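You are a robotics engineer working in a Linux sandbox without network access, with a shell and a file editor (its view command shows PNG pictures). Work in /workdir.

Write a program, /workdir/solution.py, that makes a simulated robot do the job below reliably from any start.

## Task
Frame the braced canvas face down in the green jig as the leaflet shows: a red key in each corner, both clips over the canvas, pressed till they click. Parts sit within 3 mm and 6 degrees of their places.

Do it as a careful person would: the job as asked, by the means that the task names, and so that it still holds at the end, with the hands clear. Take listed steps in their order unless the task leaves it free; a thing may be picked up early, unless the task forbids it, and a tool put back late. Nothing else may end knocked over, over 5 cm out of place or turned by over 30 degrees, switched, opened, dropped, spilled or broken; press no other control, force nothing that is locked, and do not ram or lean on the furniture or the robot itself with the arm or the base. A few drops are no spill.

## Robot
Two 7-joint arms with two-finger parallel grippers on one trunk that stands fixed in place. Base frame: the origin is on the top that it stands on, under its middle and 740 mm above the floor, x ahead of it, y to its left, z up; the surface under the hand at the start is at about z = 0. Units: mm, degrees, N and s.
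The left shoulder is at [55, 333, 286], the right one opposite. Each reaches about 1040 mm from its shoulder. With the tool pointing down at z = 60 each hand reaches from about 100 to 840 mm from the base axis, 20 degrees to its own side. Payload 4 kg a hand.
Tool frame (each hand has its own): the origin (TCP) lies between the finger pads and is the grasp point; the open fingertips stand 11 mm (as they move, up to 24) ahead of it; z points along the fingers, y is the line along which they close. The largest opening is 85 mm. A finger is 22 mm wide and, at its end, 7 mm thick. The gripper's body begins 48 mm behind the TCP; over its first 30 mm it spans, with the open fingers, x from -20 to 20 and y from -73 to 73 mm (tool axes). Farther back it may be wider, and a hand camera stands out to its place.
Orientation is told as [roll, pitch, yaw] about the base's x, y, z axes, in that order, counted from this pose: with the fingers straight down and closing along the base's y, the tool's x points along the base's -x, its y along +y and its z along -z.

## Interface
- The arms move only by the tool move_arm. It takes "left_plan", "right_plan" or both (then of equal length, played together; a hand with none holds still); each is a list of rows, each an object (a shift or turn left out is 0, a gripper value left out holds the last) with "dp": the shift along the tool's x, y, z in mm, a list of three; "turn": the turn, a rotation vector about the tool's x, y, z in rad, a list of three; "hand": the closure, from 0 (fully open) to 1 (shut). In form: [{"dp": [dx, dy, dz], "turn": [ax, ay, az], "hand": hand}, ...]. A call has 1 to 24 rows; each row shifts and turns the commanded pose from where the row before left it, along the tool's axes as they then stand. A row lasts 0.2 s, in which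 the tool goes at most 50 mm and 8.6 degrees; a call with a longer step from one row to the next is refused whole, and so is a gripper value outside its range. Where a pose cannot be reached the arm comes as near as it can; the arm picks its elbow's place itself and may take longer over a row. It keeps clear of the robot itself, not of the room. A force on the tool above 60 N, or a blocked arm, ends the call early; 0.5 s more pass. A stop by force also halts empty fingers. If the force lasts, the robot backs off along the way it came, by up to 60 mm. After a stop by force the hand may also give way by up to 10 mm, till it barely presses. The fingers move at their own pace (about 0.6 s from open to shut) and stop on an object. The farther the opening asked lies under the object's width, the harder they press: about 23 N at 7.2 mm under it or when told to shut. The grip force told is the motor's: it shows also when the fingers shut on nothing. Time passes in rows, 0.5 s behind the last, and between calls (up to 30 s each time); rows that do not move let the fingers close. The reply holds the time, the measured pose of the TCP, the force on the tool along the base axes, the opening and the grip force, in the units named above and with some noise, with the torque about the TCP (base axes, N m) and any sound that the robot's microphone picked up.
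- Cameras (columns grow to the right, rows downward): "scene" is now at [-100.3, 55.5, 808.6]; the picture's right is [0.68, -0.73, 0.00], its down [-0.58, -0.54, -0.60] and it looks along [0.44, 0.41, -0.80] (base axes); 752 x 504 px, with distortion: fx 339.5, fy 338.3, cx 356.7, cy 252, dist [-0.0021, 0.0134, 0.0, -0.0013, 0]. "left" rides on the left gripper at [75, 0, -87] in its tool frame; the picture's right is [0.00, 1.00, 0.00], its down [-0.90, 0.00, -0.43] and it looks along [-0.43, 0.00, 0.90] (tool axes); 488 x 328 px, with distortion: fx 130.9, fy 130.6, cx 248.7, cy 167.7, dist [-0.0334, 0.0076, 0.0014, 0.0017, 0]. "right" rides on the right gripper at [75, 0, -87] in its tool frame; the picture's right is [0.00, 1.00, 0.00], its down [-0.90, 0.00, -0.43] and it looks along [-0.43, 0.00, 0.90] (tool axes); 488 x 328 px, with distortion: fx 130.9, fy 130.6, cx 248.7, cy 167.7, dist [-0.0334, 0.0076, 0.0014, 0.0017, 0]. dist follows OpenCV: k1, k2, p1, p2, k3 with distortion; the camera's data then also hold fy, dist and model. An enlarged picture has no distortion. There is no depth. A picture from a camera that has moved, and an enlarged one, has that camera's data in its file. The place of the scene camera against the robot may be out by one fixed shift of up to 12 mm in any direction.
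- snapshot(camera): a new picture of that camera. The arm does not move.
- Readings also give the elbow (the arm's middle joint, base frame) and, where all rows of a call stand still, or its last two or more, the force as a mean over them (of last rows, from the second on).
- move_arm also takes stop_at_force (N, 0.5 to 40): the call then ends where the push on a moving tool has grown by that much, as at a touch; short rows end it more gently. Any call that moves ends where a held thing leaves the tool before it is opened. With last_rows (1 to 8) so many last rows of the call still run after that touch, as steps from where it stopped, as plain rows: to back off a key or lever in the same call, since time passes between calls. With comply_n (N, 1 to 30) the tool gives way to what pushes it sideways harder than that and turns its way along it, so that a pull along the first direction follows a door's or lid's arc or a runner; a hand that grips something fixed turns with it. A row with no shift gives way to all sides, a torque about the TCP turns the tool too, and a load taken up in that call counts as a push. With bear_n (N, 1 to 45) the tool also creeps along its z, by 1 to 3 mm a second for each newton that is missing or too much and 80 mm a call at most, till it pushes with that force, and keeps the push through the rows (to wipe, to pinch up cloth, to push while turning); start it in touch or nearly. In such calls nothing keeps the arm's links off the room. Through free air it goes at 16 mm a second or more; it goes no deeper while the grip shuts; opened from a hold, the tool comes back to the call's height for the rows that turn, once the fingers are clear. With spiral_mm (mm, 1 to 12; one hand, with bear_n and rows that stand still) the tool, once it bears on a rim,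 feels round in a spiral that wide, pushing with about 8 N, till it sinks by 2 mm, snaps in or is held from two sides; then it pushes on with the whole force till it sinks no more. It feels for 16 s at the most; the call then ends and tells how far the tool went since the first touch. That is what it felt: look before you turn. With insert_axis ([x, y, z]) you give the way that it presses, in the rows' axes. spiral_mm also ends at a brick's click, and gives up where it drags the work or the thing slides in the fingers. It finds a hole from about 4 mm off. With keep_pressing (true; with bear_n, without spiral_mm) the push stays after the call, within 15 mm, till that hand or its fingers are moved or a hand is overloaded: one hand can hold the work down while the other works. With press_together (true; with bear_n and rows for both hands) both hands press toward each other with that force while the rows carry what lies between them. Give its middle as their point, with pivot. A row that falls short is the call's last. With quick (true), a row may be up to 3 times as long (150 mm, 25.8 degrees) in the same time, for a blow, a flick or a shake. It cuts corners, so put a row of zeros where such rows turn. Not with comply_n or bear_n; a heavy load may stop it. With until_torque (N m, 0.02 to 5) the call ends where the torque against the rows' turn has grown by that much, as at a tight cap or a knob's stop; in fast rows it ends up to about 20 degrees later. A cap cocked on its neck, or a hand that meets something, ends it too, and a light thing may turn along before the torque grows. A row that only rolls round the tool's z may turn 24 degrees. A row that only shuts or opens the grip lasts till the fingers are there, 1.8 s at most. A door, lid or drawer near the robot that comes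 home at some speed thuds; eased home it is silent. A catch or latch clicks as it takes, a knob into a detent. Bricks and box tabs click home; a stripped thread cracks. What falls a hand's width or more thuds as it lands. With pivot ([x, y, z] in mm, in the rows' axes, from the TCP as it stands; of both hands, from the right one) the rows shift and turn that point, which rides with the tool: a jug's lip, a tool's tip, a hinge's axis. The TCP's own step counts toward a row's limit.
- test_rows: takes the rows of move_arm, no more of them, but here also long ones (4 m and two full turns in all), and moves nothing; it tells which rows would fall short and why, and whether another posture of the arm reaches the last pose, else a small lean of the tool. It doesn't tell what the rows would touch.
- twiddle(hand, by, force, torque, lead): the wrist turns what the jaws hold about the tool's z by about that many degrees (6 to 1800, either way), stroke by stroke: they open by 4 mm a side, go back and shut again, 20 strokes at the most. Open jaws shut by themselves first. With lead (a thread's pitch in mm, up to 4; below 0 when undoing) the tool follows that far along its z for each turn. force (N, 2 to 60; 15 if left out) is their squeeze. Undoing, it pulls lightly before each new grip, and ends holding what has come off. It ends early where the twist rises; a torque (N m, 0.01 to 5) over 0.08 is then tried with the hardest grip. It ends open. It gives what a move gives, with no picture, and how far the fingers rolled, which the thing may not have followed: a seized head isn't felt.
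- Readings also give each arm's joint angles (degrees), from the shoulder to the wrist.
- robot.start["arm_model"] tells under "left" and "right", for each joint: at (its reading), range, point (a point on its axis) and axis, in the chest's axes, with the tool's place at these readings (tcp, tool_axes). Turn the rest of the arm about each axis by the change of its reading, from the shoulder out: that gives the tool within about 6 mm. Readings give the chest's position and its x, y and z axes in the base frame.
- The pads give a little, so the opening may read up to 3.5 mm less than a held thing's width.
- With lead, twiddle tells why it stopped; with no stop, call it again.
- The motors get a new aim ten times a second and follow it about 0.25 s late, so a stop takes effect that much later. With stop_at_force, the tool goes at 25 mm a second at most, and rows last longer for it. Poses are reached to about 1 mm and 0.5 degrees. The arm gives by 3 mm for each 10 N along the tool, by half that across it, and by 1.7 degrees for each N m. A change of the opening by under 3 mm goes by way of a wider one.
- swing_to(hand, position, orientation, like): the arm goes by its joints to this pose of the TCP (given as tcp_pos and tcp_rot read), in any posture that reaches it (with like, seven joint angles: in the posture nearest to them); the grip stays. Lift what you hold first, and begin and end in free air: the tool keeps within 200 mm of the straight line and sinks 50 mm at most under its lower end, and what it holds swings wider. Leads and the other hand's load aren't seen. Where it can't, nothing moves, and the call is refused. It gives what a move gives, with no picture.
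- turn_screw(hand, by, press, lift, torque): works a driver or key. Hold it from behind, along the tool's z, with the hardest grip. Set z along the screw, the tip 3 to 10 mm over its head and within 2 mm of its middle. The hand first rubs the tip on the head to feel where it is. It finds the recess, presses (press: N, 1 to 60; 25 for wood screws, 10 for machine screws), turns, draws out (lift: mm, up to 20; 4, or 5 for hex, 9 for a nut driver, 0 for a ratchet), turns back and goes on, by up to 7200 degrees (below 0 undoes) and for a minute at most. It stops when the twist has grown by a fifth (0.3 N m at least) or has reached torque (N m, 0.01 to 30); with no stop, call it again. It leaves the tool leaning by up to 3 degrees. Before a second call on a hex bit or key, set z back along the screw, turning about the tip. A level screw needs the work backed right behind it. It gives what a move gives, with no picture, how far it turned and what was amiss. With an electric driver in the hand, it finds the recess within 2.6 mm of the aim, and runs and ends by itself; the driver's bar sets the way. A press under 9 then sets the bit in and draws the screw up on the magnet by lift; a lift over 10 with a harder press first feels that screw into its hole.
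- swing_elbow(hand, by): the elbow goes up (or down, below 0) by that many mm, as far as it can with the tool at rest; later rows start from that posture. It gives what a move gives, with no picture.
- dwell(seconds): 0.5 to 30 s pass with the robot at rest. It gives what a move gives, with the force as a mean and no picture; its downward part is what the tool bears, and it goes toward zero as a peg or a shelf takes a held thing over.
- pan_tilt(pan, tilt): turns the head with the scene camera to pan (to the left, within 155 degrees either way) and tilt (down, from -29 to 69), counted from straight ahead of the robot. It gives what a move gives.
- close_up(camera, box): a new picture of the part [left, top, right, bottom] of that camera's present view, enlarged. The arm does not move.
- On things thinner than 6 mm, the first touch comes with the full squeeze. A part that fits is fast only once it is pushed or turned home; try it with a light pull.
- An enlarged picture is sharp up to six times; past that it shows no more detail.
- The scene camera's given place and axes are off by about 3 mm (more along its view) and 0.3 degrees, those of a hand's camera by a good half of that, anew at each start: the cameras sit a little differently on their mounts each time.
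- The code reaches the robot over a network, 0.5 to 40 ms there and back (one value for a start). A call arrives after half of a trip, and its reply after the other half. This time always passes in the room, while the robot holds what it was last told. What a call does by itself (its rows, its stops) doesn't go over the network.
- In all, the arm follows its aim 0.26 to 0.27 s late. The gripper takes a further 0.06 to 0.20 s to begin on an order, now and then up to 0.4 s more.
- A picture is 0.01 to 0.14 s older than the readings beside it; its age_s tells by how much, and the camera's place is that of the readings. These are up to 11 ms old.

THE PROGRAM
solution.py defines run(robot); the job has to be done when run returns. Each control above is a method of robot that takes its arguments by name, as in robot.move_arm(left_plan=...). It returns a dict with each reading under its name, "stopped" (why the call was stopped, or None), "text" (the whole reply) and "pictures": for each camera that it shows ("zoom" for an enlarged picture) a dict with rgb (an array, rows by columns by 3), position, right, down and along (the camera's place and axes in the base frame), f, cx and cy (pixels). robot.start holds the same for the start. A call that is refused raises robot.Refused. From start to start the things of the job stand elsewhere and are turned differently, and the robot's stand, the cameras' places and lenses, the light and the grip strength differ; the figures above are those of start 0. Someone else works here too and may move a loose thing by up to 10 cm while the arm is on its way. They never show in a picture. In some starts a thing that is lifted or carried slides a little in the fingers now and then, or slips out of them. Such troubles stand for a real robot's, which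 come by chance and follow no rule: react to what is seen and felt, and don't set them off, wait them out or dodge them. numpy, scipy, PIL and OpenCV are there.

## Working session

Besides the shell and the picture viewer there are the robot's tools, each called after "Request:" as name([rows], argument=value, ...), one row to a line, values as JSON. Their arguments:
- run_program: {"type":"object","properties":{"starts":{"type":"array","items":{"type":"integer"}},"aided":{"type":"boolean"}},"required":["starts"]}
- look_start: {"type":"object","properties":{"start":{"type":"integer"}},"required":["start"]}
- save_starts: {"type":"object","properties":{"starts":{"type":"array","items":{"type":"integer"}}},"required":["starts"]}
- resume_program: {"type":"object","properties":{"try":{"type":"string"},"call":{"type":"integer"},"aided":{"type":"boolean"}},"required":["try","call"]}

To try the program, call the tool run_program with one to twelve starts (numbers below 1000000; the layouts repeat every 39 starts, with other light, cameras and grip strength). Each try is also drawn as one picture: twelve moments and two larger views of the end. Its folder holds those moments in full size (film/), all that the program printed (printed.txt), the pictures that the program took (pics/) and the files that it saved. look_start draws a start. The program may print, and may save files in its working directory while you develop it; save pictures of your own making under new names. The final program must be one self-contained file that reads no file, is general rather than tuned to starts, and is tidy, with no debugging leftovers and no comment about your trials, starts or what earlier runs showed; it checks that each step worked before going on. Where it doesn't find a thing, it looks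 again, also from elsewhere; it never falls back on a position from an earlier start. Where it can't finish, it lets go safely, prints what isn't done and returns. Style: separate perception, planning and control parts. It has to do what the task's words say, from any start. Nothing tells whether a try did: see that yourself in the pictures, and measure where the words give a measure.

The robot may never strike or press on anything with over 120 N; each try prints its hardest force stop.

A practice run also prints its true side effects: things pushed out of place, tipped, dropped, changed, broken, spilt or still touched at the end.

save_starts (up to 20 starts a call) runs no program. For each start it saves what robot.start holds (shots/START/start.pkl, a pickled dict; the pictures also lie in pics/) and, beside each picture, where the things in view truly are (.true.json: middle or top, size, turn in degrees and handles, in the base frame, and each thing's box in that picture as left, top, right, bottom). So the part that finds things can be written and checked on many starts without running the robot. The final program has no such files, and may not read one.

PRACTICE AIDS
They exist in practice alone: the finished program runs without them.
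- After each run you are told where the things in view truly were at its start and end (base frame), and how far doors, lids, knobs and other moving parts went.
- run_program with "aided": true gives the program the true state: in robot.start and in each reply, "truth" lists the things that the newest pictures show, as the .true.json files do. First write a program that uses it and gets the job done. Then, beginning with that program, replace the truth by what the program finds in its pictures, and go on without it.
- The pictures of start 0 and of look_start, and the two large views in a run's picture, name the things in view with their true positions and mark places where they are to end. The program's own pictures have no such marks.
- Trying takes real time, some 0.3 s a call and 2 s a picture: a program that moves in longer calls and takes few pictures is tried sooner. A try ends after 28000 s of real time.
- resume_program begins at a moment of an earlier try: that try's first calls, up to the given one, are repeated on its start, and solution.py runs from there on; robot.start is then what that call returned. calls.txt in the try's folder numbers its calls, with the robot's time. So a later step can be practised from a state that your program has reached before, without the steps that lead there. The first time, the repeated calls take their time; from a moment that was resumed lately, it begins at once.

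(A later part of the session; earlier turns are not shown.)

```bash
cd /workdir && cat src/00_head.py src/10_models.py
```

```text
"""Frames the braced canvas in the green jig, in the order of the leaflet.

Layout of this file: geometry, part models, perception, planning, control, the job.
Lengths are in mm and angles in radians; a pose is a 4 x 4 matrix.
"""
import itertools
import re
from contextlib import suppress
from dataclasses import dataclass, replace
from functools import cached_property, lru_cache

import cv2
import numpy as np
from scipy import fft, ndimage
from scipy.optimize import linprog
from scipy.sparse.csgraph import dijkstra
from scipy.spatial import ConvexHull
from scipy.spatial.distance import cdist
from scipy.spatial.transform import Rotation

DEG = np.pi / 180
UP = np.array([0.0, 0.0, 1.0])


class Trouble(Exception):
    """A step did not work out; the message tells why."""


class Hopeless(Trouble):
    """Trying again would not help."""


# ======================================================================================
# Geometry
# ======================================================================================

def rigid(shift=(0, 0, 0), turn=(0, 0, 0)):
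    """The pose with this shift and this rotation vector."""
    pose = np.eye(4)
    pose[:3, :3] = Rotation.from_rotvec(turn).as_matrix()
    pose[:3, 3] = shift
    return pose


def flat(x, y, z=0.0, yaw=0.0):
    """A level pose."""
    return rigid((x, y, z), (0, 0, yaw))


def shifted(pose, by):
    """The pose moved along the base axes."""
    return rigid(by) @ pose


def inverse(pose):
    return np.linalg.inv(pose)


def apply(pose, points):
    return np.asarray(points, float) @ pose[:3, :3].T + pose[:3, 3]


def place_of(pose):
    return pose[:3, 3]


def yaw_of(pose):
    return np.arctan2(pose[1, 0], pose[0, 0])


def turn_of(pose):
    return Rotation.from_matrix(pose[:3, :3]).as_rotvec()


def levelled(pose, z):
    return flat(pose[0, 3], pose[1, 3], z, yaw_of(pose))


def gap_between(a, b):
    """Distance and angle between two poses."""
    return norm(place_of(a) - place_of(b)), norm(turn_of(inverse(a) @ b))


def norm(vectors):
    return np.linalg.norm(vectors, axis=-1)


def unit(vectors):
    return vectors / np.maximum(norm(vectors), 1e-9)[..., None]


def wrap(angle):
    return (angle + np.pi) % (2 * np.pi) - np.pi


def at_height(outline, z):
    return np.c_[outline, np.full(len(outline), float(z))]


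def rectangle(x0, x1, y0, y1):
    x0, x1 = sorted((x0, x1))
    y0, y1 = sorted((y0, y1))
    return np.array([(x0, y0), (x1, y0), (x1, y1), (x0, y1)], float)


def circle(radius, x=0.0, y=0.0, corners=24):
    angles = np.arange(corners) * 2 * np.pi / corners
    return np.c_[x + radius * np.cos(angles), y + radius * np.sin(angles)]


def inset(outline, by):
    """An anticlockwise outline with each side moved inward."""
    along = unit(np.roll(outline, -1, 0) - outline)
    inward = np.c_[-along[:, 1], along[:, 0]]
    before = np.roll(inward, 1, 0)
    return outline + by * (inward + before) / (1 + (inward * before).sum(1))[:, None]


def prism(outline, z0, z1):
    return np.vstack([at_height(outline, z0), at_height(outline, z1)])


class Solid:
    """A convex body, kept as the planes that bound it."""

    def __init__(self, corners, planes=None):
        self.corners = np.asarray(corners, float)
        if planes is None:
            planes = np.unique(ConvexHull(self.corners).equations.round(5), axis=0)
        self.planes = planes

    def moved(self, pose):
        return Solid(apply(pose, self.corners), self.planes @ inverse(pose))

    def grown(self, by):
        return Solid(self.corners, self.planes - [0, 0, 0, by])

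    def points(self, spacing):
        """Points on the lines between the corners."""
        points = np.vstack([np.linspace(a, b, int(norm(b - a) / spacing) + 2)
                            for a, b in itertools.combinations(self.corners, 2)])
        _, kept = np.unique(np.round(points / spacing), axis=0, return_index=True)
        return np.vstack([self.corners, points[kept]])

    def distance(self, points):
        """A lower bound of the distance to the points; below 0 inside."""
        return (points @ self.planes[:, :3].T + self.planes[:, 3]).max(-1)

    def top(self, points):
        """How high the body reaches over each point; 0 beside it."""
        roof = self.planes[self.planes[:, 2] > 0.1]
        z = (-(points[:, :2] @ roof[:, :2].T + roof[:, 3]) / roof[:, 2]).min(1)
        return np.where(self.distance(np.c_[points[:, :2], z]) < 0.01, z, 0)

    def hides(self, points, eye):
        """Whether the body stands between each point and the eye."""
        start = points @ self.planes[:, :3].T + self.planes[:, 3]
        rate = (self.planes[:, :3] @ eye + self.planes[:, 3]) - start
        rate = np.where(np.abs(rate) < 1e-9, 1e-9, rate)
        crossing = -start / rate
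        enter = np.where(rate < 0, crossing, 0).max(1)
        leave = np.where(rate > 0, crossing, 1).min(1)
        return np.maximum(enter, 0) < np.minimum(leave, 1)


class Balls:
    """A body made of balls."""

    def __init__(self, centres, radii):
        self.centres = np.asarray(centres, float)
        self.radii = np.broadcast_to(radii, len(self.centres))

    @classmethod
    def along(cls, start, end, radius):
        count = int(2 * norm(np.subtract(end, start)) / radius) + 2
        return cls(np.linspace(start, end, count), radius)

    @classmethod
    def joined(cls, bodies):
        return cls(np.vstack([body.centres for body in bodies]), np.hstack([body.radii for body in bodies]))

    def distance(self, points):
        return (cdist(points.reshape(-1, 3), self.centres) - self.radii).min(1).reshape(points.shape[:-1])

    def hides(self, points, eye):
        rays, centres = points - eye, self.centres - eye
        length = norm(rays)[:, None]
        ahead = (rays / length) @ centres.T
        nearest = ahead.clip(0, length)
        return np.any((centres ** 2).sum(1) - 2 * nearest * ahead + nearest ** 2 < self.radii ** 2, 1)


class Shape:
    """What a camera sees of a thing (edges) and what it takes up (solids)."""

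    def __init__(self, cue, period=2 * np.pi):
        self.cue = cue                      # the colour measure in which its edges show
        self.period = period                # the turn about z after which it looks the same
        self.details = []                   # (point, radius): the places worth a close look
        self.telling = 1.0                  # the share of that radius within which its edges tell it from others
        self.plan = []                      # (outline, height): what it is sought by from above
        self.edges = np.zeros((0, 4, 3))    # two ends and the normals of the two faces
        self.sharp = np.zeros(0, bool)      # shows also where it is no part of the silhouette
        self.solids = []

    def add_edges(self, a, b, normal_a, normal_b, sharp):
        rows = np.stack(np.broadcast_arrays(a, b, normal_a, normal_b), 1)
        self.edges = np.concatenate([self.edges, rows])
        self.sharp = np.r_[self.sharp, np.full(len(rows), sharp)]

    def add_mark(self, outline, z, closed=True):
        """An outline on a face that looks up."""
        ring = at_height(outline, z)
        ends = (ring, np.roll(ring, -1, 0)) if closed else (ring[:-1], ring[1:])
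        self.add_edges(*ends, UP, UP, True)

    def add_loft(self, rings, sharp_rings=(), sharp_ribs=False):
        """The edges of a body through rings of corners, each anticlockwise about the way to the next."""
        first, last = (unit(np.cross(ring, np.roll(ring, -1, 0)).sum(0)) for ring in (rings[0], rings[-1]))
        sides = [unit(np.cross(np.roll(low, -1, 0) - low, high - low)) for low, high in zip(rings, rings[1:])]
        faces = [-first] + sides + [last]
        for i, ring in enumerate(rings):
            self.add_edges(ring, np.roll(ring, -1, 0), faces[i], faces[i + 1], i in sharp_rings)
        for low, high, side in zip(rings, rings[1:], sides):
            self.add_edges(low, high, np.roll(side, 1, 0), side, sharp_ribs)

    def add_tower(self, levels, sharp_rings=()):
        """A convex body through (outline, height) levels, from the bottom up."""
        rings = [at_height(outline, z) for outline, z in levels]
        self.add_loft(rings, sharp_rings)
        self.solids.append(Solid(np.vstack(rings)))

    def toppled(self, middle, *turns):
        """The same thing as it lies after these turns, with its point `middle` over the origin."""
        pose = rigid(-np.array(middle))
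        for turn in turns:
            pose = rigid(turn=np.multiply(turn, DEG)) @ pose
        pose = shifted(pose, -self.corners_at(pose)[:, 2].min() * UP)
        shape = Shape(self.cue, self.period)
        shape.edges = np.concatenate([apply(pose, self.edges[:, :2]), self.edges[:, 2:] @ pose[:3, :3].T], 1)
        shape.sharp, shape.solids = self.sharp, self.solids_at(pose)
        shape.details = [(apply(pose, point), radius) for point, radius in self.details]
        if self.small:
            shape.plan = [(corners[ConvexHull(corners[:, :2]).vertices, :2], corners[:, 2].mean().round())
                          for corners in (solid.corners for solid in shape.solids)]
        else:
            upper = [np.linspace(a, b, int(abs(b[2] - a[2]) / 18) + 2) for a, b, *normals in shape.edges
                     if max(normal[2] for normal in normals) > 0.6 and norm(b[:2] - a[:2]) > 30]
            shape.plan = [(np.array([a[:2], b[:2]]), 5.5 * round((a[2] + b[2]) / 11))
                          for edge in upper for a, b in zip(edge, edge[1:])]
        return shape

    @cached_property
    def radius(self):
        return norm(self.corners_at(np.eye(4))[:, :2]).max()

    @property
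    def small(self):
        """Whether it has to be seen enlarged to be sure of it."""
        return self.radius < 50

    @property
    def like_turns(self):
        """The turns about z after which it looks the same."""
        return [flat(0, 0, 0, yaw) for yaw in np.arange(0, 2 * np.pi, self.period)]

    @cached_property
    def skin(self):
        """Points all over the shape, no more than a few mm apart."""
        return np.vstack([solid.points(self.radius / 10 + 2) for solid in self.solids])

    @cached_property
    def core(self):
        """Points well inside the shape, as many in each of its solids."""
        ends = [(solid.corners.mean(0), solid.corners[np.linspace(0, len(solid.corners) - 1, 8).astype(int)])
                for solid in self.solids]
        return np.vstack([middle + share * (corners - middle) for middle, corners in ends for share in (0.3, 0.6)])

    @cached_property
    def halo(self):
        """Points on the ground around the shape."""
        corners, outward = self.corners_at(np.eye(4))[:, :2], circle(7, corners=20)
        return at_height(corners[(outward @ corners.T).argmax(1)] + outward, 0)

    def gap_between(self, a, b):
        """Distance and turn between two level poses, leaving out turns after which it looks the same."""
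        repeats = 2 * np.pi / self.period
        return norm(place_of(a) - place_of(b)), abs(wrap(repeats * (yaw_of(a) - yaw_of(b)))) / repeats

    def solids_at(self, pose):
        return [solid.moved(pose) for solid in self.solids]

    def corners_at(self, pose):
        return apply(pose, np.vstack([solid.corners for solid in self.solids]))


# ======================================================================================
# Part models. Each part's origin is on its underside, with z up as it lies in the frame.
# ======================================================================================

BOARD_HALF = (147.4, 121.5)     # the jig's board; x runs along the long mouldings
BOARD_TOP = 12.0
NEST_HALF = (124.9, 99.7)       # the inner faces of its corner blocks
BLOCK_WIDTH, BLOCK_REACH, BLOCK_HEIGHT = 14.0, 40.0, 12.7
BLOCK_BEVEL = (2.0, 3.6)        # inward, downward
SCREW_X, SCREW_RADIUS = 139.0, 4.0

FRAME_HALF = (123.9, 98.5)      # half the lengths of the long and the short mouldings
MOULDING_WIDTH, MOULDING_HEIGHT = 34.0, 22.0
FRAME_TOP = BOARD_TOP + MOULDING_HEIGHT
LIP_WIDTH, LIP_HEIGHT = 7.0, 6.5
POCKET_ALONG = 24.0             # from the tip of a mitre to the middle of its pocket
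POCKET = (11.2, 7.0, 4.0)       # reach from the mitre, half width there, half width at the mitre
POCKET_DEPTH = 15.5
PIN_Y, PIN_RADIUS, PIN_HEIGHT = 3.0, 2.5, 7.0

KEY = (10.9, 6.1, 3.35)         # half length, half width at the ends, half width at the waist
KEY_HEIGHT = 15.0
KEY_BEVEL = (1.2, 2.2)          # inward, along the height; it is the same either way up

CANVAS_HALF, CANVAS_HEIGHT = (88.9, 63.5), 14.8
CANVAS_BAR, BRACE_WIDTH, CLOTH = 20.0, 17.8, 1.0

CLIP_RADIUS, CLIP_HEIGHT, CLIP_BEVEL = 7.75, 15.6, 0.45
TONGUE = (30.4, 5.7, 2.0)       # reach along y, half width, thickness

LEAFLET = (210.0, 145.0, 265.0, 193.0)      # half width, lean of the top edge, height, depth

QUADRANTS = ((1, 1), (-1, 1), (-1, -1), (1, -1))


def jig_shape():
    shape = Shape("green", np.pi)
    (bx, by), (nx, ny) = BOARD_HALF, NEST_HALF
    board = rectangle(-bx, bx, -by, by)
    shape.add_tower([(board, 0), (board, BOARD_TOP)])
    shape.plan = [(board, BOARD_TOP)]
    shape.details = [((sx * nx, sy * ny, BOARD_TOP), 48) for sx, sy in QUADRANTS]
    top = BOARD_TOP + BLOCK_HEIGHT
    for sx, sy in QUADRANTS:
        across = rectangle(sx * nx, sx * (nx + BLOCK_WIDTH),
                           sy * (ny - BLOCK_REACH), sy * (ny + BLOCK_WIDTH))
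        along = rectangle(sx * (nx - BLOCK_REACH), sx * nx, sy * ny, sy * (ny + BLOCK_WIDTH))
        for block in (across, along):
            shape.add_tower([(block, BOARD_TOP), (block, top - BLOCK_BEVEL[1]),
                             (inset(block, BLOCK_BEVEL[0]), top)])
    for x in (-SCREW_X, SCREW_X):
        shape.add_mark(circle(SCREW_RADIUS, x, corners=16), BOARD_TOP + 0.3)
    return shape


def mitred(half_length, width):
    """Outline of a moulding whose outer face is at y = -MOULDING_WIDTH / 2."""
    y = -MOULDING_WIDTH / 2
    return np.array([(-half_length, y), (half_length, y),
                     (half_length - width, y + width), (width - half_length, y + width)])


def moulding_shape(half_length, with_pin):
    shape = Shape("gold")
    body = mitred(half_length, MOULDING_WIDTH)
    foot = mitred(half_length, MOULDING_WIDTH + LIP_WIDTH)
    reach, wide, narrow = POCKET
    along, inward = np.array([-1, 1]) / 2 ** 0.5, np.array([-1, -1]) / 2 ** 0.5
    pocket = np.array([body[1] + (POCKET_ALONG + a) * along + b * inward
                       for a, b in ((-narrow, 0), (-wide, reach), (wide, reach), (narrow, 0))])
    end = np.vstack([body[1], pocket, body[2]])
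    top = np.vstack([end, end[::-1] * [-1, 1]])
    shape.add_mark(top, MOULDING_HEIGHT)
    shape.plan = [(top, MOULDING_HEIGHT)]
    shape.details = [((s * (half_length - 20), 0, MOULDING_HEIGHT), 38) for s in (-1, 1)]
    shape.telling = 0.44
    shape.solids += [Solid(prism(body, 0, MOULDING_HEIGHT)), Solid(prism(foot, 0, LIP_HEIGHT))]
    if with_pin:
        pin = circle(PIN_RADIUS, 0, PIN_Y, corners=8)
        shape.solids.append(Solid(prism(pin, MOULDING_HEIGHT, MOULDING_HEIGHT + PIN_HEIGHT)))
    return shape


def rolled_moulding(upright, angle):
    """A moulding that has rolled from its back toward its outer side by an angle. It is set up again toward -y."""
    outer, inner, lip = -MOULDING_WIDTH / 2, MOULDING_WIDTH / 2, MOULDING_WIDTH / 2 + LIP_WIDTH
    profile = np.array([(outer, 0), (lip, 0), (lip, LIP_HEIGHT), (inner, LIP_HEIGHT),
                        (inner, MOULDING_HEIGHT), (outer, MOULDING_HEIGHT)])
    reach = upright.solids[0].corners[:, 0].max() - (profile[:, 0] - outer)
    shape = Shape(upright.cue)
    shape.add_loft([np.c_[-reach, profile], np.c_[reach, profile]], (0, 1), True)
    shape.solids = upright.solids
    shape.details = [((x, 0, MOULDING_HEIGHT / 2), radius) for (x, _, _), radius in upright.details]
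    return shape.toppled((0, LIP_WIDTH / 2, MOULDING_HEIGHT / 2), (0, 180, 0), (angle, 0, 0), (0, 0, 180 * (angle < -45)))


def key_shape():
    shape = Shape("red", np.pi)
    a, b, c = KEY
    bow = np.array([(a, -b), (a, b), (0, c), (-a, b), (-a, -b), (0, -c)])
    face, bevel = inset(bow, KEY_BEVEL[0]), KEY_BEVEL[1]
    levels = [(face, 0), (bow, bevel), (bow, KEY_HEIGHT - bevel), (face, KEY_HEIGHT)]
    shape.add_loft([at_height(outline, z) for outline, z in levels])
    shape.plan = [(bow, KEY_HEIGHT / 2)]
    shape.details = [((0, 0, KEY_HEIGHT), 26)]
    for wing in ([0, 1, 2, 5], [2, 3, 4, 5]):
        shape.solids.append(Solid(np.vstack([at_height(o[wing], z) for o, z in levels])))
    return shape


def canvas_shape():
    shape = Shape("any", np.pi)
    (cx, cy), bar, brace = CANVAS_HALF, CANVAS_BAR, BRACE_WIDTH / 2
    outer, inner = rectangle(-cx, cx, -cy, cy), rectangle(bar - cx, cx - bar, bar - cy, cy - bar)
    shape.plan = [(outline, CANVAS_HEIGHT) for outline in
                  (outer, inner, rectangle(-brace, brace, bar - cy, cy - bar))]
    shape.details = [((sx * (cx - bar), sy * (cy - bar), CANVAS_HEIGHT), 45) for sx, sy in QUADRANTS]
    shape.add_mark(outer, CANVAS_HEIGHT)
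    shape.add_mark(inner, CANVAS_HEIGHT)
    shape.solids.append(Solid(prism(outer, 0, CLOTH)))
    shape.solids.append(Solid(prism(rectangle(-brace, brace, -cy, cy), 0, CANVAS_HEIGHT)))
    for s in (-1, 1):
        shape.add_mark(np.array([(s * brace, bar - cy), (s * brace, cy - bar)]), CANVAS_HEIGHT, False)
        for outline in (rectangle(s * cx, s * (cx - bar), -cy, cy),
                        rectangle(-cx, cx, s * cy, s * (cy - bar))):
            shape.solids.append(Solid(prism(outline, 0, CANVAS_HEIGHT)))
    return shape


def clip_shape():
    shape = Shape("dark")
    knob = circle(CLIP_RADIUS, corners=32)
    shape.add_tower([(knob, 0), (knob, CLIP_HEIGHT - CLIP_BEVEL), (inset(knob, CLIP_BEVEL), CLIP_HEIGHT)], (2,))
    reach, half, thickness = TONGUE
    tongue = rectangle(-half, half, 4, reach)
    shape.add_tower([(tongue, 0.3), (tongue, thickness)])
    shape.plan = [(knob, CLIP_HEIGHT), (rectangle(-half, half, CLIP_RADIUS, reach), thickness)]
    shape.details = [((0, 10, 5), 32)]
    return shape


def leaflet_shape():
    """A board that leans back, away from its foot edge along x, with a prop behind it."""
    shape = Shape("any")
    half, lean, height, depth = LEAFLET
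    face = np.array([(-half, 0, 0), (half, 0, 0), (half, lean, height), (-half, lean, height)])
    normal = unit(np.array([0, -height, lean]))
    shape.add_edges(face, np.roll(face, -1, 0), normal, normal, True)
    shape.solids.append(Solid(np.vstack([face, (-half, depth, 0), (half, depth, 0)])))
    return shape


JIG, STANDING_LEAFLET = jig_shape(), leaflet_shape()
SHAPES = {"long moulding": moulding_shape(FRAME_HALF[0], True),
          "short moulding": moulding_shape(FRAME_HALF[1], False),
          "canvas": canvas_shape(), "key": key_shape(), "clip": clip_shape()}
MOULDINGS = ("long moulding", "short moulding")

# Toppled parts. A quarter turn about y that lifts their +x end sets them up again, or a step toward it.
KEY_MIDDLE, CLIP_MIDDLE = (0, 0, KEY_HEIGHT / 2), (0, 0, CLIP_HEIGHT / 2)
KEY_ON_SIDE = SHAPES["key"].toppled(KEY_MIDDLE, (0, 0, 90), (0, 90, 0))
KEY_ON_END = SHAPES["key"].toppled(KEY_MIDDLE, (0, 90, 0))
CLIPS_ON_SIDE = [SHAPES["clip"].toppled(CLIP_MIDDLE, (0, 0, yaw), (0, 90, 0)) for yaw in (-3.7, 183.7)]
CLIP_ON_TOP = SHAPES["clip"].toppled(CLIP_MIDDLE, (0, 180, 0), (0, 0, -90))
ROLLED = {kind: [rolled_moulding(SHAPES[kind], angle) for angle in angles]
          for kind, angles in (("long moulding", (90, 20, -30, -65.7)), ("short moulding", (90, 0, -65.7)))}
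TOPPLED = {"key": [KEY_ON_SIDE, KEY_ON_END], "clip": CLIPS_ON_SIDE + [CLIP_ON_TOP], **ROLLED}
LIES = {kind: [shape] + TOPPLED.get(kind, []) for kind, shape in SHAPES.items()}


def frame_places():
    """For each kind of part, in the order of the leaflet, its places in the jig."""
    x, y = np.subtract(FRAME_HALF, MOULDING_WIDTH / 2)
    key_x, key_y = np.subtract(FRAME_HALF, POCKET_ALONG / 2 ** 0.5)
    long_ones = [flat(0, -y, BOARD_TOP), flat(0, y, BOARD_TOP, np.pi)]
    return {"long moulding": long_ones,
            "short moulding": [flat(s * x, 0, BOARD_TOP, s * np.pi / 2) for s in (-1, 1)],
            "key": [flat(sx * key_x, sy * key_y, FRAME_TOP - POCKET_DEPTH, -sx * sy * np.pi / 4)
                    for sx, sy in QUADRANTS],
            "canvas": [flat(0, 0, BOARD_TOP + LIP_HEIGHT)],
            "clip": [pose @ flat(0, PIN_Y, MOULDING_HEIGHT) for pose in long_ones]}


PLACES = frame_places()
CARRIERS = {"key": 2, "canvas": 4, "clip": 1}       # on how many mouldings a part rests

# The gripper, in the tool frame.
FULL_OPENING = 85.3
PAD_HALF_WIDTH, PAD_THICKNESS, PAD_LENGTH = 11.0, 7.0, 38.0


def fingertip(opening):
    """How far the fingertips stand ahead of the TCP; they ride on a parallel linkage."""
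    return np.sqrt(57.15 ** 2 - (opening / 2 - 4.9) ** 2) - 32.9


@lru_cache(maxsize=None)
def gripper_solids(opening):
    """The body, the palm, and each finger's pad, back and links."""
    tip, inner = fingertip(opening), opening / 2
    solids = [Solid(prism(rectangle(-38, 38, -43, 43), -142, -62)),
              Solid(prism(rectangle(-20, 20, -30, 30), -62, -48))]
    for s in (-1, 1):
        def slice_at(z, half, y0, y1):
            return at_height(rectangle(-half, half, s * y0, s * y1), z)
        root = tip - PAD_LENGTH
        solids += [
            Solid(np.vstack([slice_at(z, PAD_HALF_WIDTH, inner, inner + PAD_THICKNESS)
                             for z in (root, tip)])),
            Solid(np.vstack([slice_at(z, 8, inner + 2, inner + 15) for z in (root, tip - 7)])),
            Solid(np.vstack([slice_at(root + 4, 19, inner, inner + 18),
                             slice_at(root - 18, 19, max(inner - 18, 0), inner + 34),
                             slice_at(-62, 19, 0, 66 + opening / 12),
                             slice_at(-85, 19, 0, 66 + opening / 12)]))]
    return solids
```

```bash
cd /workdir && cat src/20_fit.py src/30_search.py
```

```text
# ======================================================================================
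# Perception, part 1: pictures, and fitting a thing's edges to them
# ======================================================================================

ALL_MOVES = np.eye(6)                   # twists: shifts along and turns about x, y, z
LEVEL_MOVES = ALL_MOVES[[0, 1, 5]]      # those of a thing that lies on a surface


def camera_pose(picture):
    """The pose whose columns are the picture's right, down and along."""
    axes = np.column_stack([picture["right"], picture["down"], picture["along"]])
    return rigid(picture["position"], Rotation.from_matrix(axes).as_rotvec())


class View:
    """A picture, the pose it was taken from, and the bodies that stood in the way."""

    def __init__(self, picture, pose, occluders=()):
        self.rgb = np.asarray(picture["rgb"])
        self.size = np.array(self.rgb.shape[1::-1])
        self.focal = np.array([picture["f"], picture.get("fy", picture["f"])])
        self.centre = np.array([picture["cx"], picture["cy"]]) - 0.5
        self.pose = pose
        self.occluders = list(occluders)
        self._images = {}

    @property
    def eye(self):
        return place_of(self.pose)

    @cached_property
    def white(self):
        """The brightest colour in the picture."""
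        return np.percentile(self.rgb[::2, ::2], 99.7, axis=(0, 1))

    def project(self, points):
        """Pixels of the points; far outside the picture for those behind the camera."""
        local = (np.asarray(points, float) - self.eye) @ self.pose[:3, :3]
        depth = local[..., 2:]
        return np.where(depth > 5, local[..., :2] / np.maximum(depth, 5), 9.0).clip(-9, 9) * self.focal + self.centre

    def contains(self, pixels, border=0):
        return np.all((pixels >= border) & (pixels <= self.size - 1 - border), -1)

    def sees(self, points, border=0, others=()):
        seen = self.contains(self.project(points), border)
        for body in itertools.chain(self.occluders, others):
            if not seen.any():
                break
            seen[seen] = ~body.hides(points[seen], self.eye)
        return seen

    def pixels_per_mm(self, points):
        return self.focal[0] / np.maximum((points - self.eye) @ self.pose[:3, 2], 20)

    def colours(self, points):
        return sample(self.rgb, self.project(points)).astype(float)

    def cue(self, name):
        if name not in self._images:
            self._images[name] = colour_cue(self.rgb, name)
        return self._images[name]

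    def edge_field(self, name, blur):
        key = name, round(blur, 1)
        if key not in self._images:
            self._images[key] = edge_field(self.cue(name), key[1])
        return self._images[key]


def sample(image, pixels):
    """Bilinear values of an image at an array of (column, row)."""
    grid = np.asarray(pixels, np.float32).reshape(len(pixels), -1, 2)
    values = cv2.remap(image, grid[..., 0], grid[..., 1], cv2.INTER_LINEAR, borderMode=cv2.BORDER_REPLICATE)
    return values.reshape(pixels.shape[:-1] + (-1,))


def colour_cue(rgb, name):
    """Channels, free of the overall brightness, in which a kind of edge stands out."""
    image = cv2.GaussianBlur(rgb.astype(np.float32), (0, 0), 0.6)
    r, g, b = np.moveaxis(image, -1, 0)
    grey = (r + g + b) / 3
    level = cv2.GaussianBlur(grey, (0, 0), 6) + 12
    if name == "red":
        channels = [np.maximum(r - 1.25 * g - 4, 0) / level]
    elif name == "green":
        channels = [2.5 * (g - r) / level]
    elif name == "dark":
        channels = [np.log(grey + 8), 3 * cv2.GaussianBlur(np.log((b + 8) / (r + 8)), (0, 0), 1)]
    else:
        channels = [grey / level, 0.7 * (r - b) / level]
    return np.stack(channels, -1)


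def edge_field(cue, blur, valid=np.s_[:]):
    """At each pixel, the direction across an edge (doubled angle) times its strength from 0 to 1."""
    gx, gy = (cv2.Sobel(cue, cv2.CV_32F, *order, scale=1 / 8).reshape(cue.shape) for order in ((1, 0), (0, 1)))
    tensor = np.stack([(gx * gx - gy * gy).sum(-1), 2 * (gx * gy).sum(-1), (gx * gx + gy * gy).sum(-1)], -1)
    tensor = cv2.GaussianBlur(tensor, (0, 0), 0.8)
    energy = tensor[..., 2]
    grain = max(6 * float(np.median(energy[valid].ravel()[::7])), 0.012 ** 2)
    scale = energy + grain + 0.5 * cv2.GaussianBlur(energy, (0, 0), 4)
    return cv2.GaussianBlur(tensor[..., :2] / scale[..., None], (0, 0), blur) * float(np.sqrt(1 + blur * blur / 2))


class EdgePoints:
    """Points along those edges of a shape that one view shows."""

    def __init__(self, shape, pose, view, others=(), spacing=6.0):
        a, b, normal_a, normal_b = np.moveaxis(shape.edges, 1, 0)
        to_eye = apply(inverse(pose), view.eye) - (a + b) / 2
        front_a, front_b = (normal_a * to_eye).sum(1) > 0, (normal_b * to_eye).sum(1) > 0
        shown = (front_a != front_b) | (shape.sharp & front_a & front_b)
        a, b = a[shown], b[shown]
        pixels = norm(b - a) * view.focal[0] / norm(to_eye[shown])
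        counts = np.clip(np.round(pixels / spacing), 1, 150).astype(int)
        edge = np.repeat(np.arange(len(a)), counts)
        share = (np.arange(len(edge)) - (np.cumsum(counts) - counts)[edge] + 0.5) / counts[edge]
        points = apply(pose, a[edge] + share[:, None] * (b - a)[edge])
        along = view.project(points + 0.1 * unit(b - a)[edge] @ pose[:3, :3].T) - view.project(points)
        own = [solid.grown(-0.15) for solid in shape.solids_at(pose)]
        keep = view.sees(points, 4, itertools.chain(own, others))
        keep &= norm(along) > 0.03 * view.pixels_per_mm(points)
        self.view, self.points = view, points[keep]
        self.pixels = view.project(self.points)
        self.along = unit(along[keep])
        self.across = self.along[:, ::-1] * [-1, 1]

    def __len__(self):
        return len(self.points)

    def flow(self, twists, pivot):
        """Pixel motion (point, twist, 2) for each unit twist about the pivot."""
        step = 1e-3 * (twists[:, :3] + np.cross(twists[:, 3:], self.points[:, None] - pivot))
        return (self.view.project(self.points[:, None] + step) - self.pixels[:, None]) * 1e3

    def rates(self, twists, pivot):
        """The part of that motion which goes across the edges."""
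        return np.einsum("ntk,nk->nt", self.flow(twists, pivot), self.across)

    def match(self, cue, reach):
        """Offset across each edge, in pixels, to the best step near it, and how clear that is."""
        offsets = np.arange(-reach - 2, reach + 2.01, 0.5)
        lines = self.pixels[:, None] + offsets[:, None] * self.across[:, None]
        profile = sum(sample(self.view.cue(cue), lines + t * self.along[:, None]) for t in range(-2, 3)) / 5
        energy = (np.gradient(profile, 0.5, axis=1) ** 2).sum(-1)
        strength = np.sqrt(ndimage.gaussian_filter1d(energy, 2.0 if cue == "dark" else 1.0, axis=1))
        is_peak = strength >= ndimage.maximum_filter1d(strength, 3, axis=1)
        is_peak[:, :2] = is_peak[:, -2:] = False
        best = np.argmax(strength * is_peak * np.exp(-0.5 * (offsets / reach) ** 2), 1).clip(1, len(offsets) - 2)
        rows = np.arange(len(best))
        before, peak, after = (strength[rows, best + i] for i in (-1, 0, 1))
        offset = offsets[best] + 0.25 * (before - after) / np.minimum(before - 2 * peak + after, -1e-9)
        clarity = is_peak[rows, best] * peak ** 2 / (peak ** 2 + 0.015 ** 2)
        return np.where(clarity > 0, offset, 0), clarity

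    def doubled_angle(self):
        nx, ny = self.across.T
        return np.c_[nx * nx - ny * ny, 2 * nx * ny]

    def agreement(self, cue):
        """For each point: near 1 if the picture has an edge that runs the same way there, about 0 if not."""
        return (sample(self.view.edge_field(cue, 1.0), self.pixels[:, None])[:, 0] * self.doubled_angle()).sum(1)


def edges_in(views, shape, pose, others=()):
    return [sight for sight in (EdgePoints(shape, pose, view, others) for view in views) if len(sight)]


@dataclass
class Fit:
    """A thing's pose, its edge points that were in sight (in its own frame), and how well the pictures show each."""
    shape: Shape
    pose: np.ndarray
    points: np.ndarray
    found: np.ndarray

    @classmethod
    def judged(cls, shape, pose, views, others=()):
        sights = edges_in(views, shape, pose, others)
        points = np.vstack([np.zeros((0, 3))] + [sight.points for sight in sights])
        found = np.hstack([[]] + [sight.agreement(shape.cue) for sight in sights])
        return cls(shape, pose, apply(inverse(pose), points), found)

    @property
    def score(self):
        return self.found.sum() / (len(self.found) + 3)

    @property
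    def detail_scores(self):
        """The scores of those of the shape's details that were in sight."""
        near = [norm(self.points - point) < self.shape.telling * radius for point, radius in self.shape.details]
        return [self.found[chosen].sum() / (chosen.sum() + 3) for chosen in near if chosen.sum() > 12]


def twisted(pose, twist, pivot):
    return rigid(pivot + twist[:3], twist[3:]) @ shifted(pose, -pivot)


def in_axes(frame, twists):
    """Twists given in the axes of a frame, in base axes."""
    return (twists.reshape(-1, 3) @ frame[:3, :3].T).reshape(-1, 6)


def vote(shape, pose, views, reach, turns, others=(), steps=8, twists=LEVEL_MOVES):
    """The pose whose edges the views bear out best, over a grid of two shifts and the turns."""
    step = reach / steps
    axis = np.arange(-steps, steps + 1) * step
    shifts = np.stack(np.meshgrid(axis, axis), -1).reshape(-1, 2).astype(np.float32)
    best = (-np.inf, pose)
    for turn in turns:
        turned = twisted(pose, turn * twists[2], place_of(pose))
        total, count = np.zeros(len(shifts)), 8
        for view in views:
            blur = float(np.clip(0.5 * step * view.pixels_per_mm(place_of(pose)), 1, 12))
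            found = EdgePoints(shape, turned, view, others, spacing=max(5, 2 * blur))
            if len(found):
                moved = found.pixels[:, None] + shifts @ found.flow(twists[:2], place_of(pose))
                values = sample(view.edge_field(shape.cue, blur), moved) * view.contains(moved)[..., None]
                total += np.einsum("nsk,nk->s", values, found.doubled_angle())
                count += len(found)
        i = np.argmax(total - 1e-6 * norm(shifts))
        if total[i] / count - 1e-6 * abs(turn) > best[0]:
            best = (total[i] / count - 1e-6 * abs(turn), shifted(turned, shifts[i] @ twists[:2, :3]))
    return best[1]


def robust_step(rates, offset, clarity, width, slack, moved):
    """The step that best explains the edges' offsets; `slack` is how far each unknown may be out."""
    step = np.zeros(len(slack))
    for _ in range(5):
        weight = clarity / (1 + ((offset - rates @ step) / (0.4 * width)) ** 2) ** 2 / 4
        normal = rates.T @ (weight[:, None] * rates) + np.diag(1 / slack ** 2)
        step = np.linalg.solve(normal, rates.T @ (weight * offset) - moved / slack ** 2)
    return step


def refine(shape, pose, views, others=(), twists=LEVEL_MOVES, slack=(5.0, 5.0, 0.1), reach=6.0):
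    """Moves the pose by the twists till its edges lie on those in the views."""
    pivot, moved = place_of(pose), np.zeros(len(twists))
    for width in (reach, 0.6 * reach, max(0.35 * reach, 2.0), 2.0, 2.0):
        sights = edges_in(views, shape, pose, others)
        if not sights:
            break
        offset, clarity = np.hstack([sight.match(shape.cue, width) for sight in sights])
        rates = np.vstack([sight.rates(twists, pivot) for sight in sights])
        step = robust_step(rates, offset, clarity, width, np.array(slack), moved)
        moved += step
        pose = twisted(pose, step @ twists, pivot)
    return Fit.judged(shape, pose, views, others)


def align(shape, pose, views, reach, turn, others=(), twists=LEVEL_MOVES):
    """Votes from coarse to fine within `reach` and `turn` of the pose."""
    scale = max(view.pixels_per_mm(place_of(pose)) for view in views)
    while True:
        step = max(reach / 8, 1.5 / scale)
        count = int(np.ceil(turn * shape.radius / (2 * step)))
        pose = vote(shape, pose, views, reach, np.linspace(-turn, turn, 2 * count + 1), others,
                    max(1, round(reach / step)), twists)
        if step * scale < 3.5:
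            return pose
        reach, turn = 2.5 * step, min(turn, 4 * step / shape.radius)


def locate(shape, pose, views, reach, turn, others=(), height=0.0, tilt=0.0):
    """Where a thing is that is within `reach` and `turn` about z of the pose; it may be out in height and tilt too."""
    slack = np.array([5.0, 5.0, height, tilt, tilt, 0.1])
    pose = align(shape, pose, views, reach, turn, others)
    return refine(shape, pose, views, others, ALL_MOVES[slack > 0], slack[slack > 0])


def fit_mount(shape, pose, views, others=()):
    """How a hand camera sits on its mount, from its views of a level thing at several turns of the hand.

    Gives the correction of the camera's pose, which the views have then taken on, and the thing's fit.
    """
    slack = np.r_[8, 8, 0.1, np.full(3, 2.0), np.full(3, 0.4 * DEG)]
    correction, moved = np.eye(4), np.zeros(9)
    for width in (14, 10, 7, 5, 3, 2, 2, 2):
        sights = edges_in(views, shape, pose, others)
        if not sights:
            break
        offset, clarity = np.hstack([sight.match(shape.cue, width) for sight in sights])
        rates = np.vstack([np.c_[sight.rates(LEVEL_MOVES, place_of(pose)),
                                 -sight.rates(in_axes(sight.view.pose, ALL_MOVES), sight.view.eye)]
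                           for sight in sights])
        step = robust_step(rates, offset, clarity, width, slack, moved)
        moved += step
        pose = twisted(pose, step[:3] @ LEVEL_MOVES, place_of(pose))
        change = rigid(step[3:6], step[6:])
        correction = correction @ change
        for view in views:
            view.pose = view.pose @ change
    return correction, Fit.judged(shape, pose, views, others)


# ======================================================================================
# Perception, part 2: searching the table from above
# ======================================================================================

class Chart:
    """A grid over a level area, onto which views are laid."""

    def __init__(self, frame, low, high, cell):
        self.frame, self.cell = frame @ flat(*low), cell
        self.size = np.ceil(np.subtract(high, low) / cell).astype(int)

    def points(self, cells, z):
        return apply(self.frame, at_height(np.asarray(cells) * self.cell, z))

    def laid(self, view, image, z):
        """The image of a view as seen from above at height z, and how much each cell of it counts."""
        to_camera = inverse(view.pose) @ self.frame @ flat(0, 0, z) @ np.diag([self.cell, self.cell, 1, 1])
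        lens = np.array([(view.focal[0], 0, view.centre[0]), (0, view.focal[1], view.centre[1]), (0, 0, 1)])
        coarse = np.maximum(self.size // 6, 2)
        axes = [(np.arange(n) + 0.5) * size / n - 0.5 for n, size in zip(coarse, self.size)]
        points = self.points(np.stack(np.meshgrid(*axes), -1).reshape(-1, 2), z)
        seen = view.sees(points, border=3)
        if not seen.any():
            return None, None
        detail = self.cell * view.focal[0] / norm(points - view.eye)
        blur = 0.4 * np.median(detail[seen])
        image = cv2.warpPerspective(cv2.GaussianBlur(image, (0, 0), blur), lens @ to_camera[:3, [0, 1, 3]],
                                    tuple(self.size), flags=cv2.INTER_LINEAR | cv2.WARP_INVERSE_MAP,
                                    borderMode=cv2.BORDER_REPLICATE)
        weight = (seen * np.minimum(detail, 1) ** 2).reshape(coarse[::-1]).astype(np.float32)
        return image.reshape(*self.size[::-1], -1), cv2.resize(weight, tuple(self.size))

    def edges(self, views, cue, z, blur):
        """The edge field of all views together, as complex numbers."""
        total, weights = np.zeros((*self.size[::-1], 2), np.float32), np.float32(1e-3)
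        for view in views:
            image, weight = self.laid(view, view.cue(cue), z)
            if image is not None:
                x, y, w, h = cv2.boundingRect((weight > 0).astype(np.uint8))
                part = np.s_[y:y + h, x:x + w]
                total[part] += weight[part][..., None] * edge_field(image[part], blur, weight[part] > 0)
                weights = weights + weight
        return (total[..., 0] + 1j * total[..., 1]) / weights

    def matches(self, shape, views, count, z=0.0):
        """The level poses, best first, at which the shape's plan agrees with the edges in the views."""
        radius = max(norm(outline).max() for outline, _ in shape.plan)
        padded = [fft.next_fast_len(int(n + radius / self.cell)) for n in self.size[::-1]]
        layers = {}
        for outline, height in shape.plan:
            layers.setdefault(height, []).append(along_outline(outline, self.cell))
        layers = [(fft.fft2(self.edges(views, shape.cue, z + height, 1.2), padded), *np.hstack(parts))
                  for height, parts in layers.items()]
        total = sum(len(places) for _, places, _ in layers)
        best, best_yaw = np.full(padded, -1, np.float32), np.zeros(padded, np.float32)
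        for yaw in np.linspace(0, shape.period, int(shape.period * radius / self.cell / 2.5), endpoint=False):
            spectrum = 0
            for edges, places, directions in layers:
                cells, stencil = places * np.exp(1j * yaw) / self.cell, np.zeros(padded, np.complex64)
                np.add.at(stencil, (np.round(cells.imag).astype(int), np.round(cells.real).astype(int)),
                          -(directions * np.exp(1j * yaw)) ** 2)
                spectrum = spectrum + edges * fft.fft2(stencil).conj()
            score = fft.ifft2(spectrum).real / total
            best_yaw[score > best] = yaw
            best = np.maximum(best, score)
        return self.peaks(best[:self.size[1], :self.size[0]].copy(), best_yaw, radius, count, z)

    def peaks(self, scores, yaws, radius, count, z):
        """(score, pose) of the best cells. Each one lowers those in line with it, which share its long edges."""
        found = []
        for _ in range(count):
            row, column = np.unravel_index(np.argmax(scores), scores.shape)
            pose = flat(column * self.cell, row * self.cell, z, yaws[row, column])
            found.append((float(scores[row, column]), self.frame @ pose))
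            ends = (apply(pose, [(-radius, 0, 0), (radius, 0, 0)])[:, :2] / self.cell).astype(int).tolist()
            scores[cv2.line(np.zeros(scores.shape, np.uint8), *ends, 1, int(24 / self.cell)) > 0] *= 0.8
            cv2.circle(scores, (int(column), int(row)), int(16 / self.cell), -1, -1)
        return found


def along_outline(outline, spacing):
    """Places and directions along a closed outline, as complex numbers."""
    ring = np.r_[outline, outline[:1]] @ [1, 1j]
    run = np.r_[0, np.cumsum(np.abs(np.diff(ring)))]
    at = np.arange(spacing / 2, run[-1], spacing)
    sides = np.diff(ring)[np.searchsorted(run, at) - 1]
    return np.array([np.interp(at, run, ring), sides / np.abs(sides)])
```

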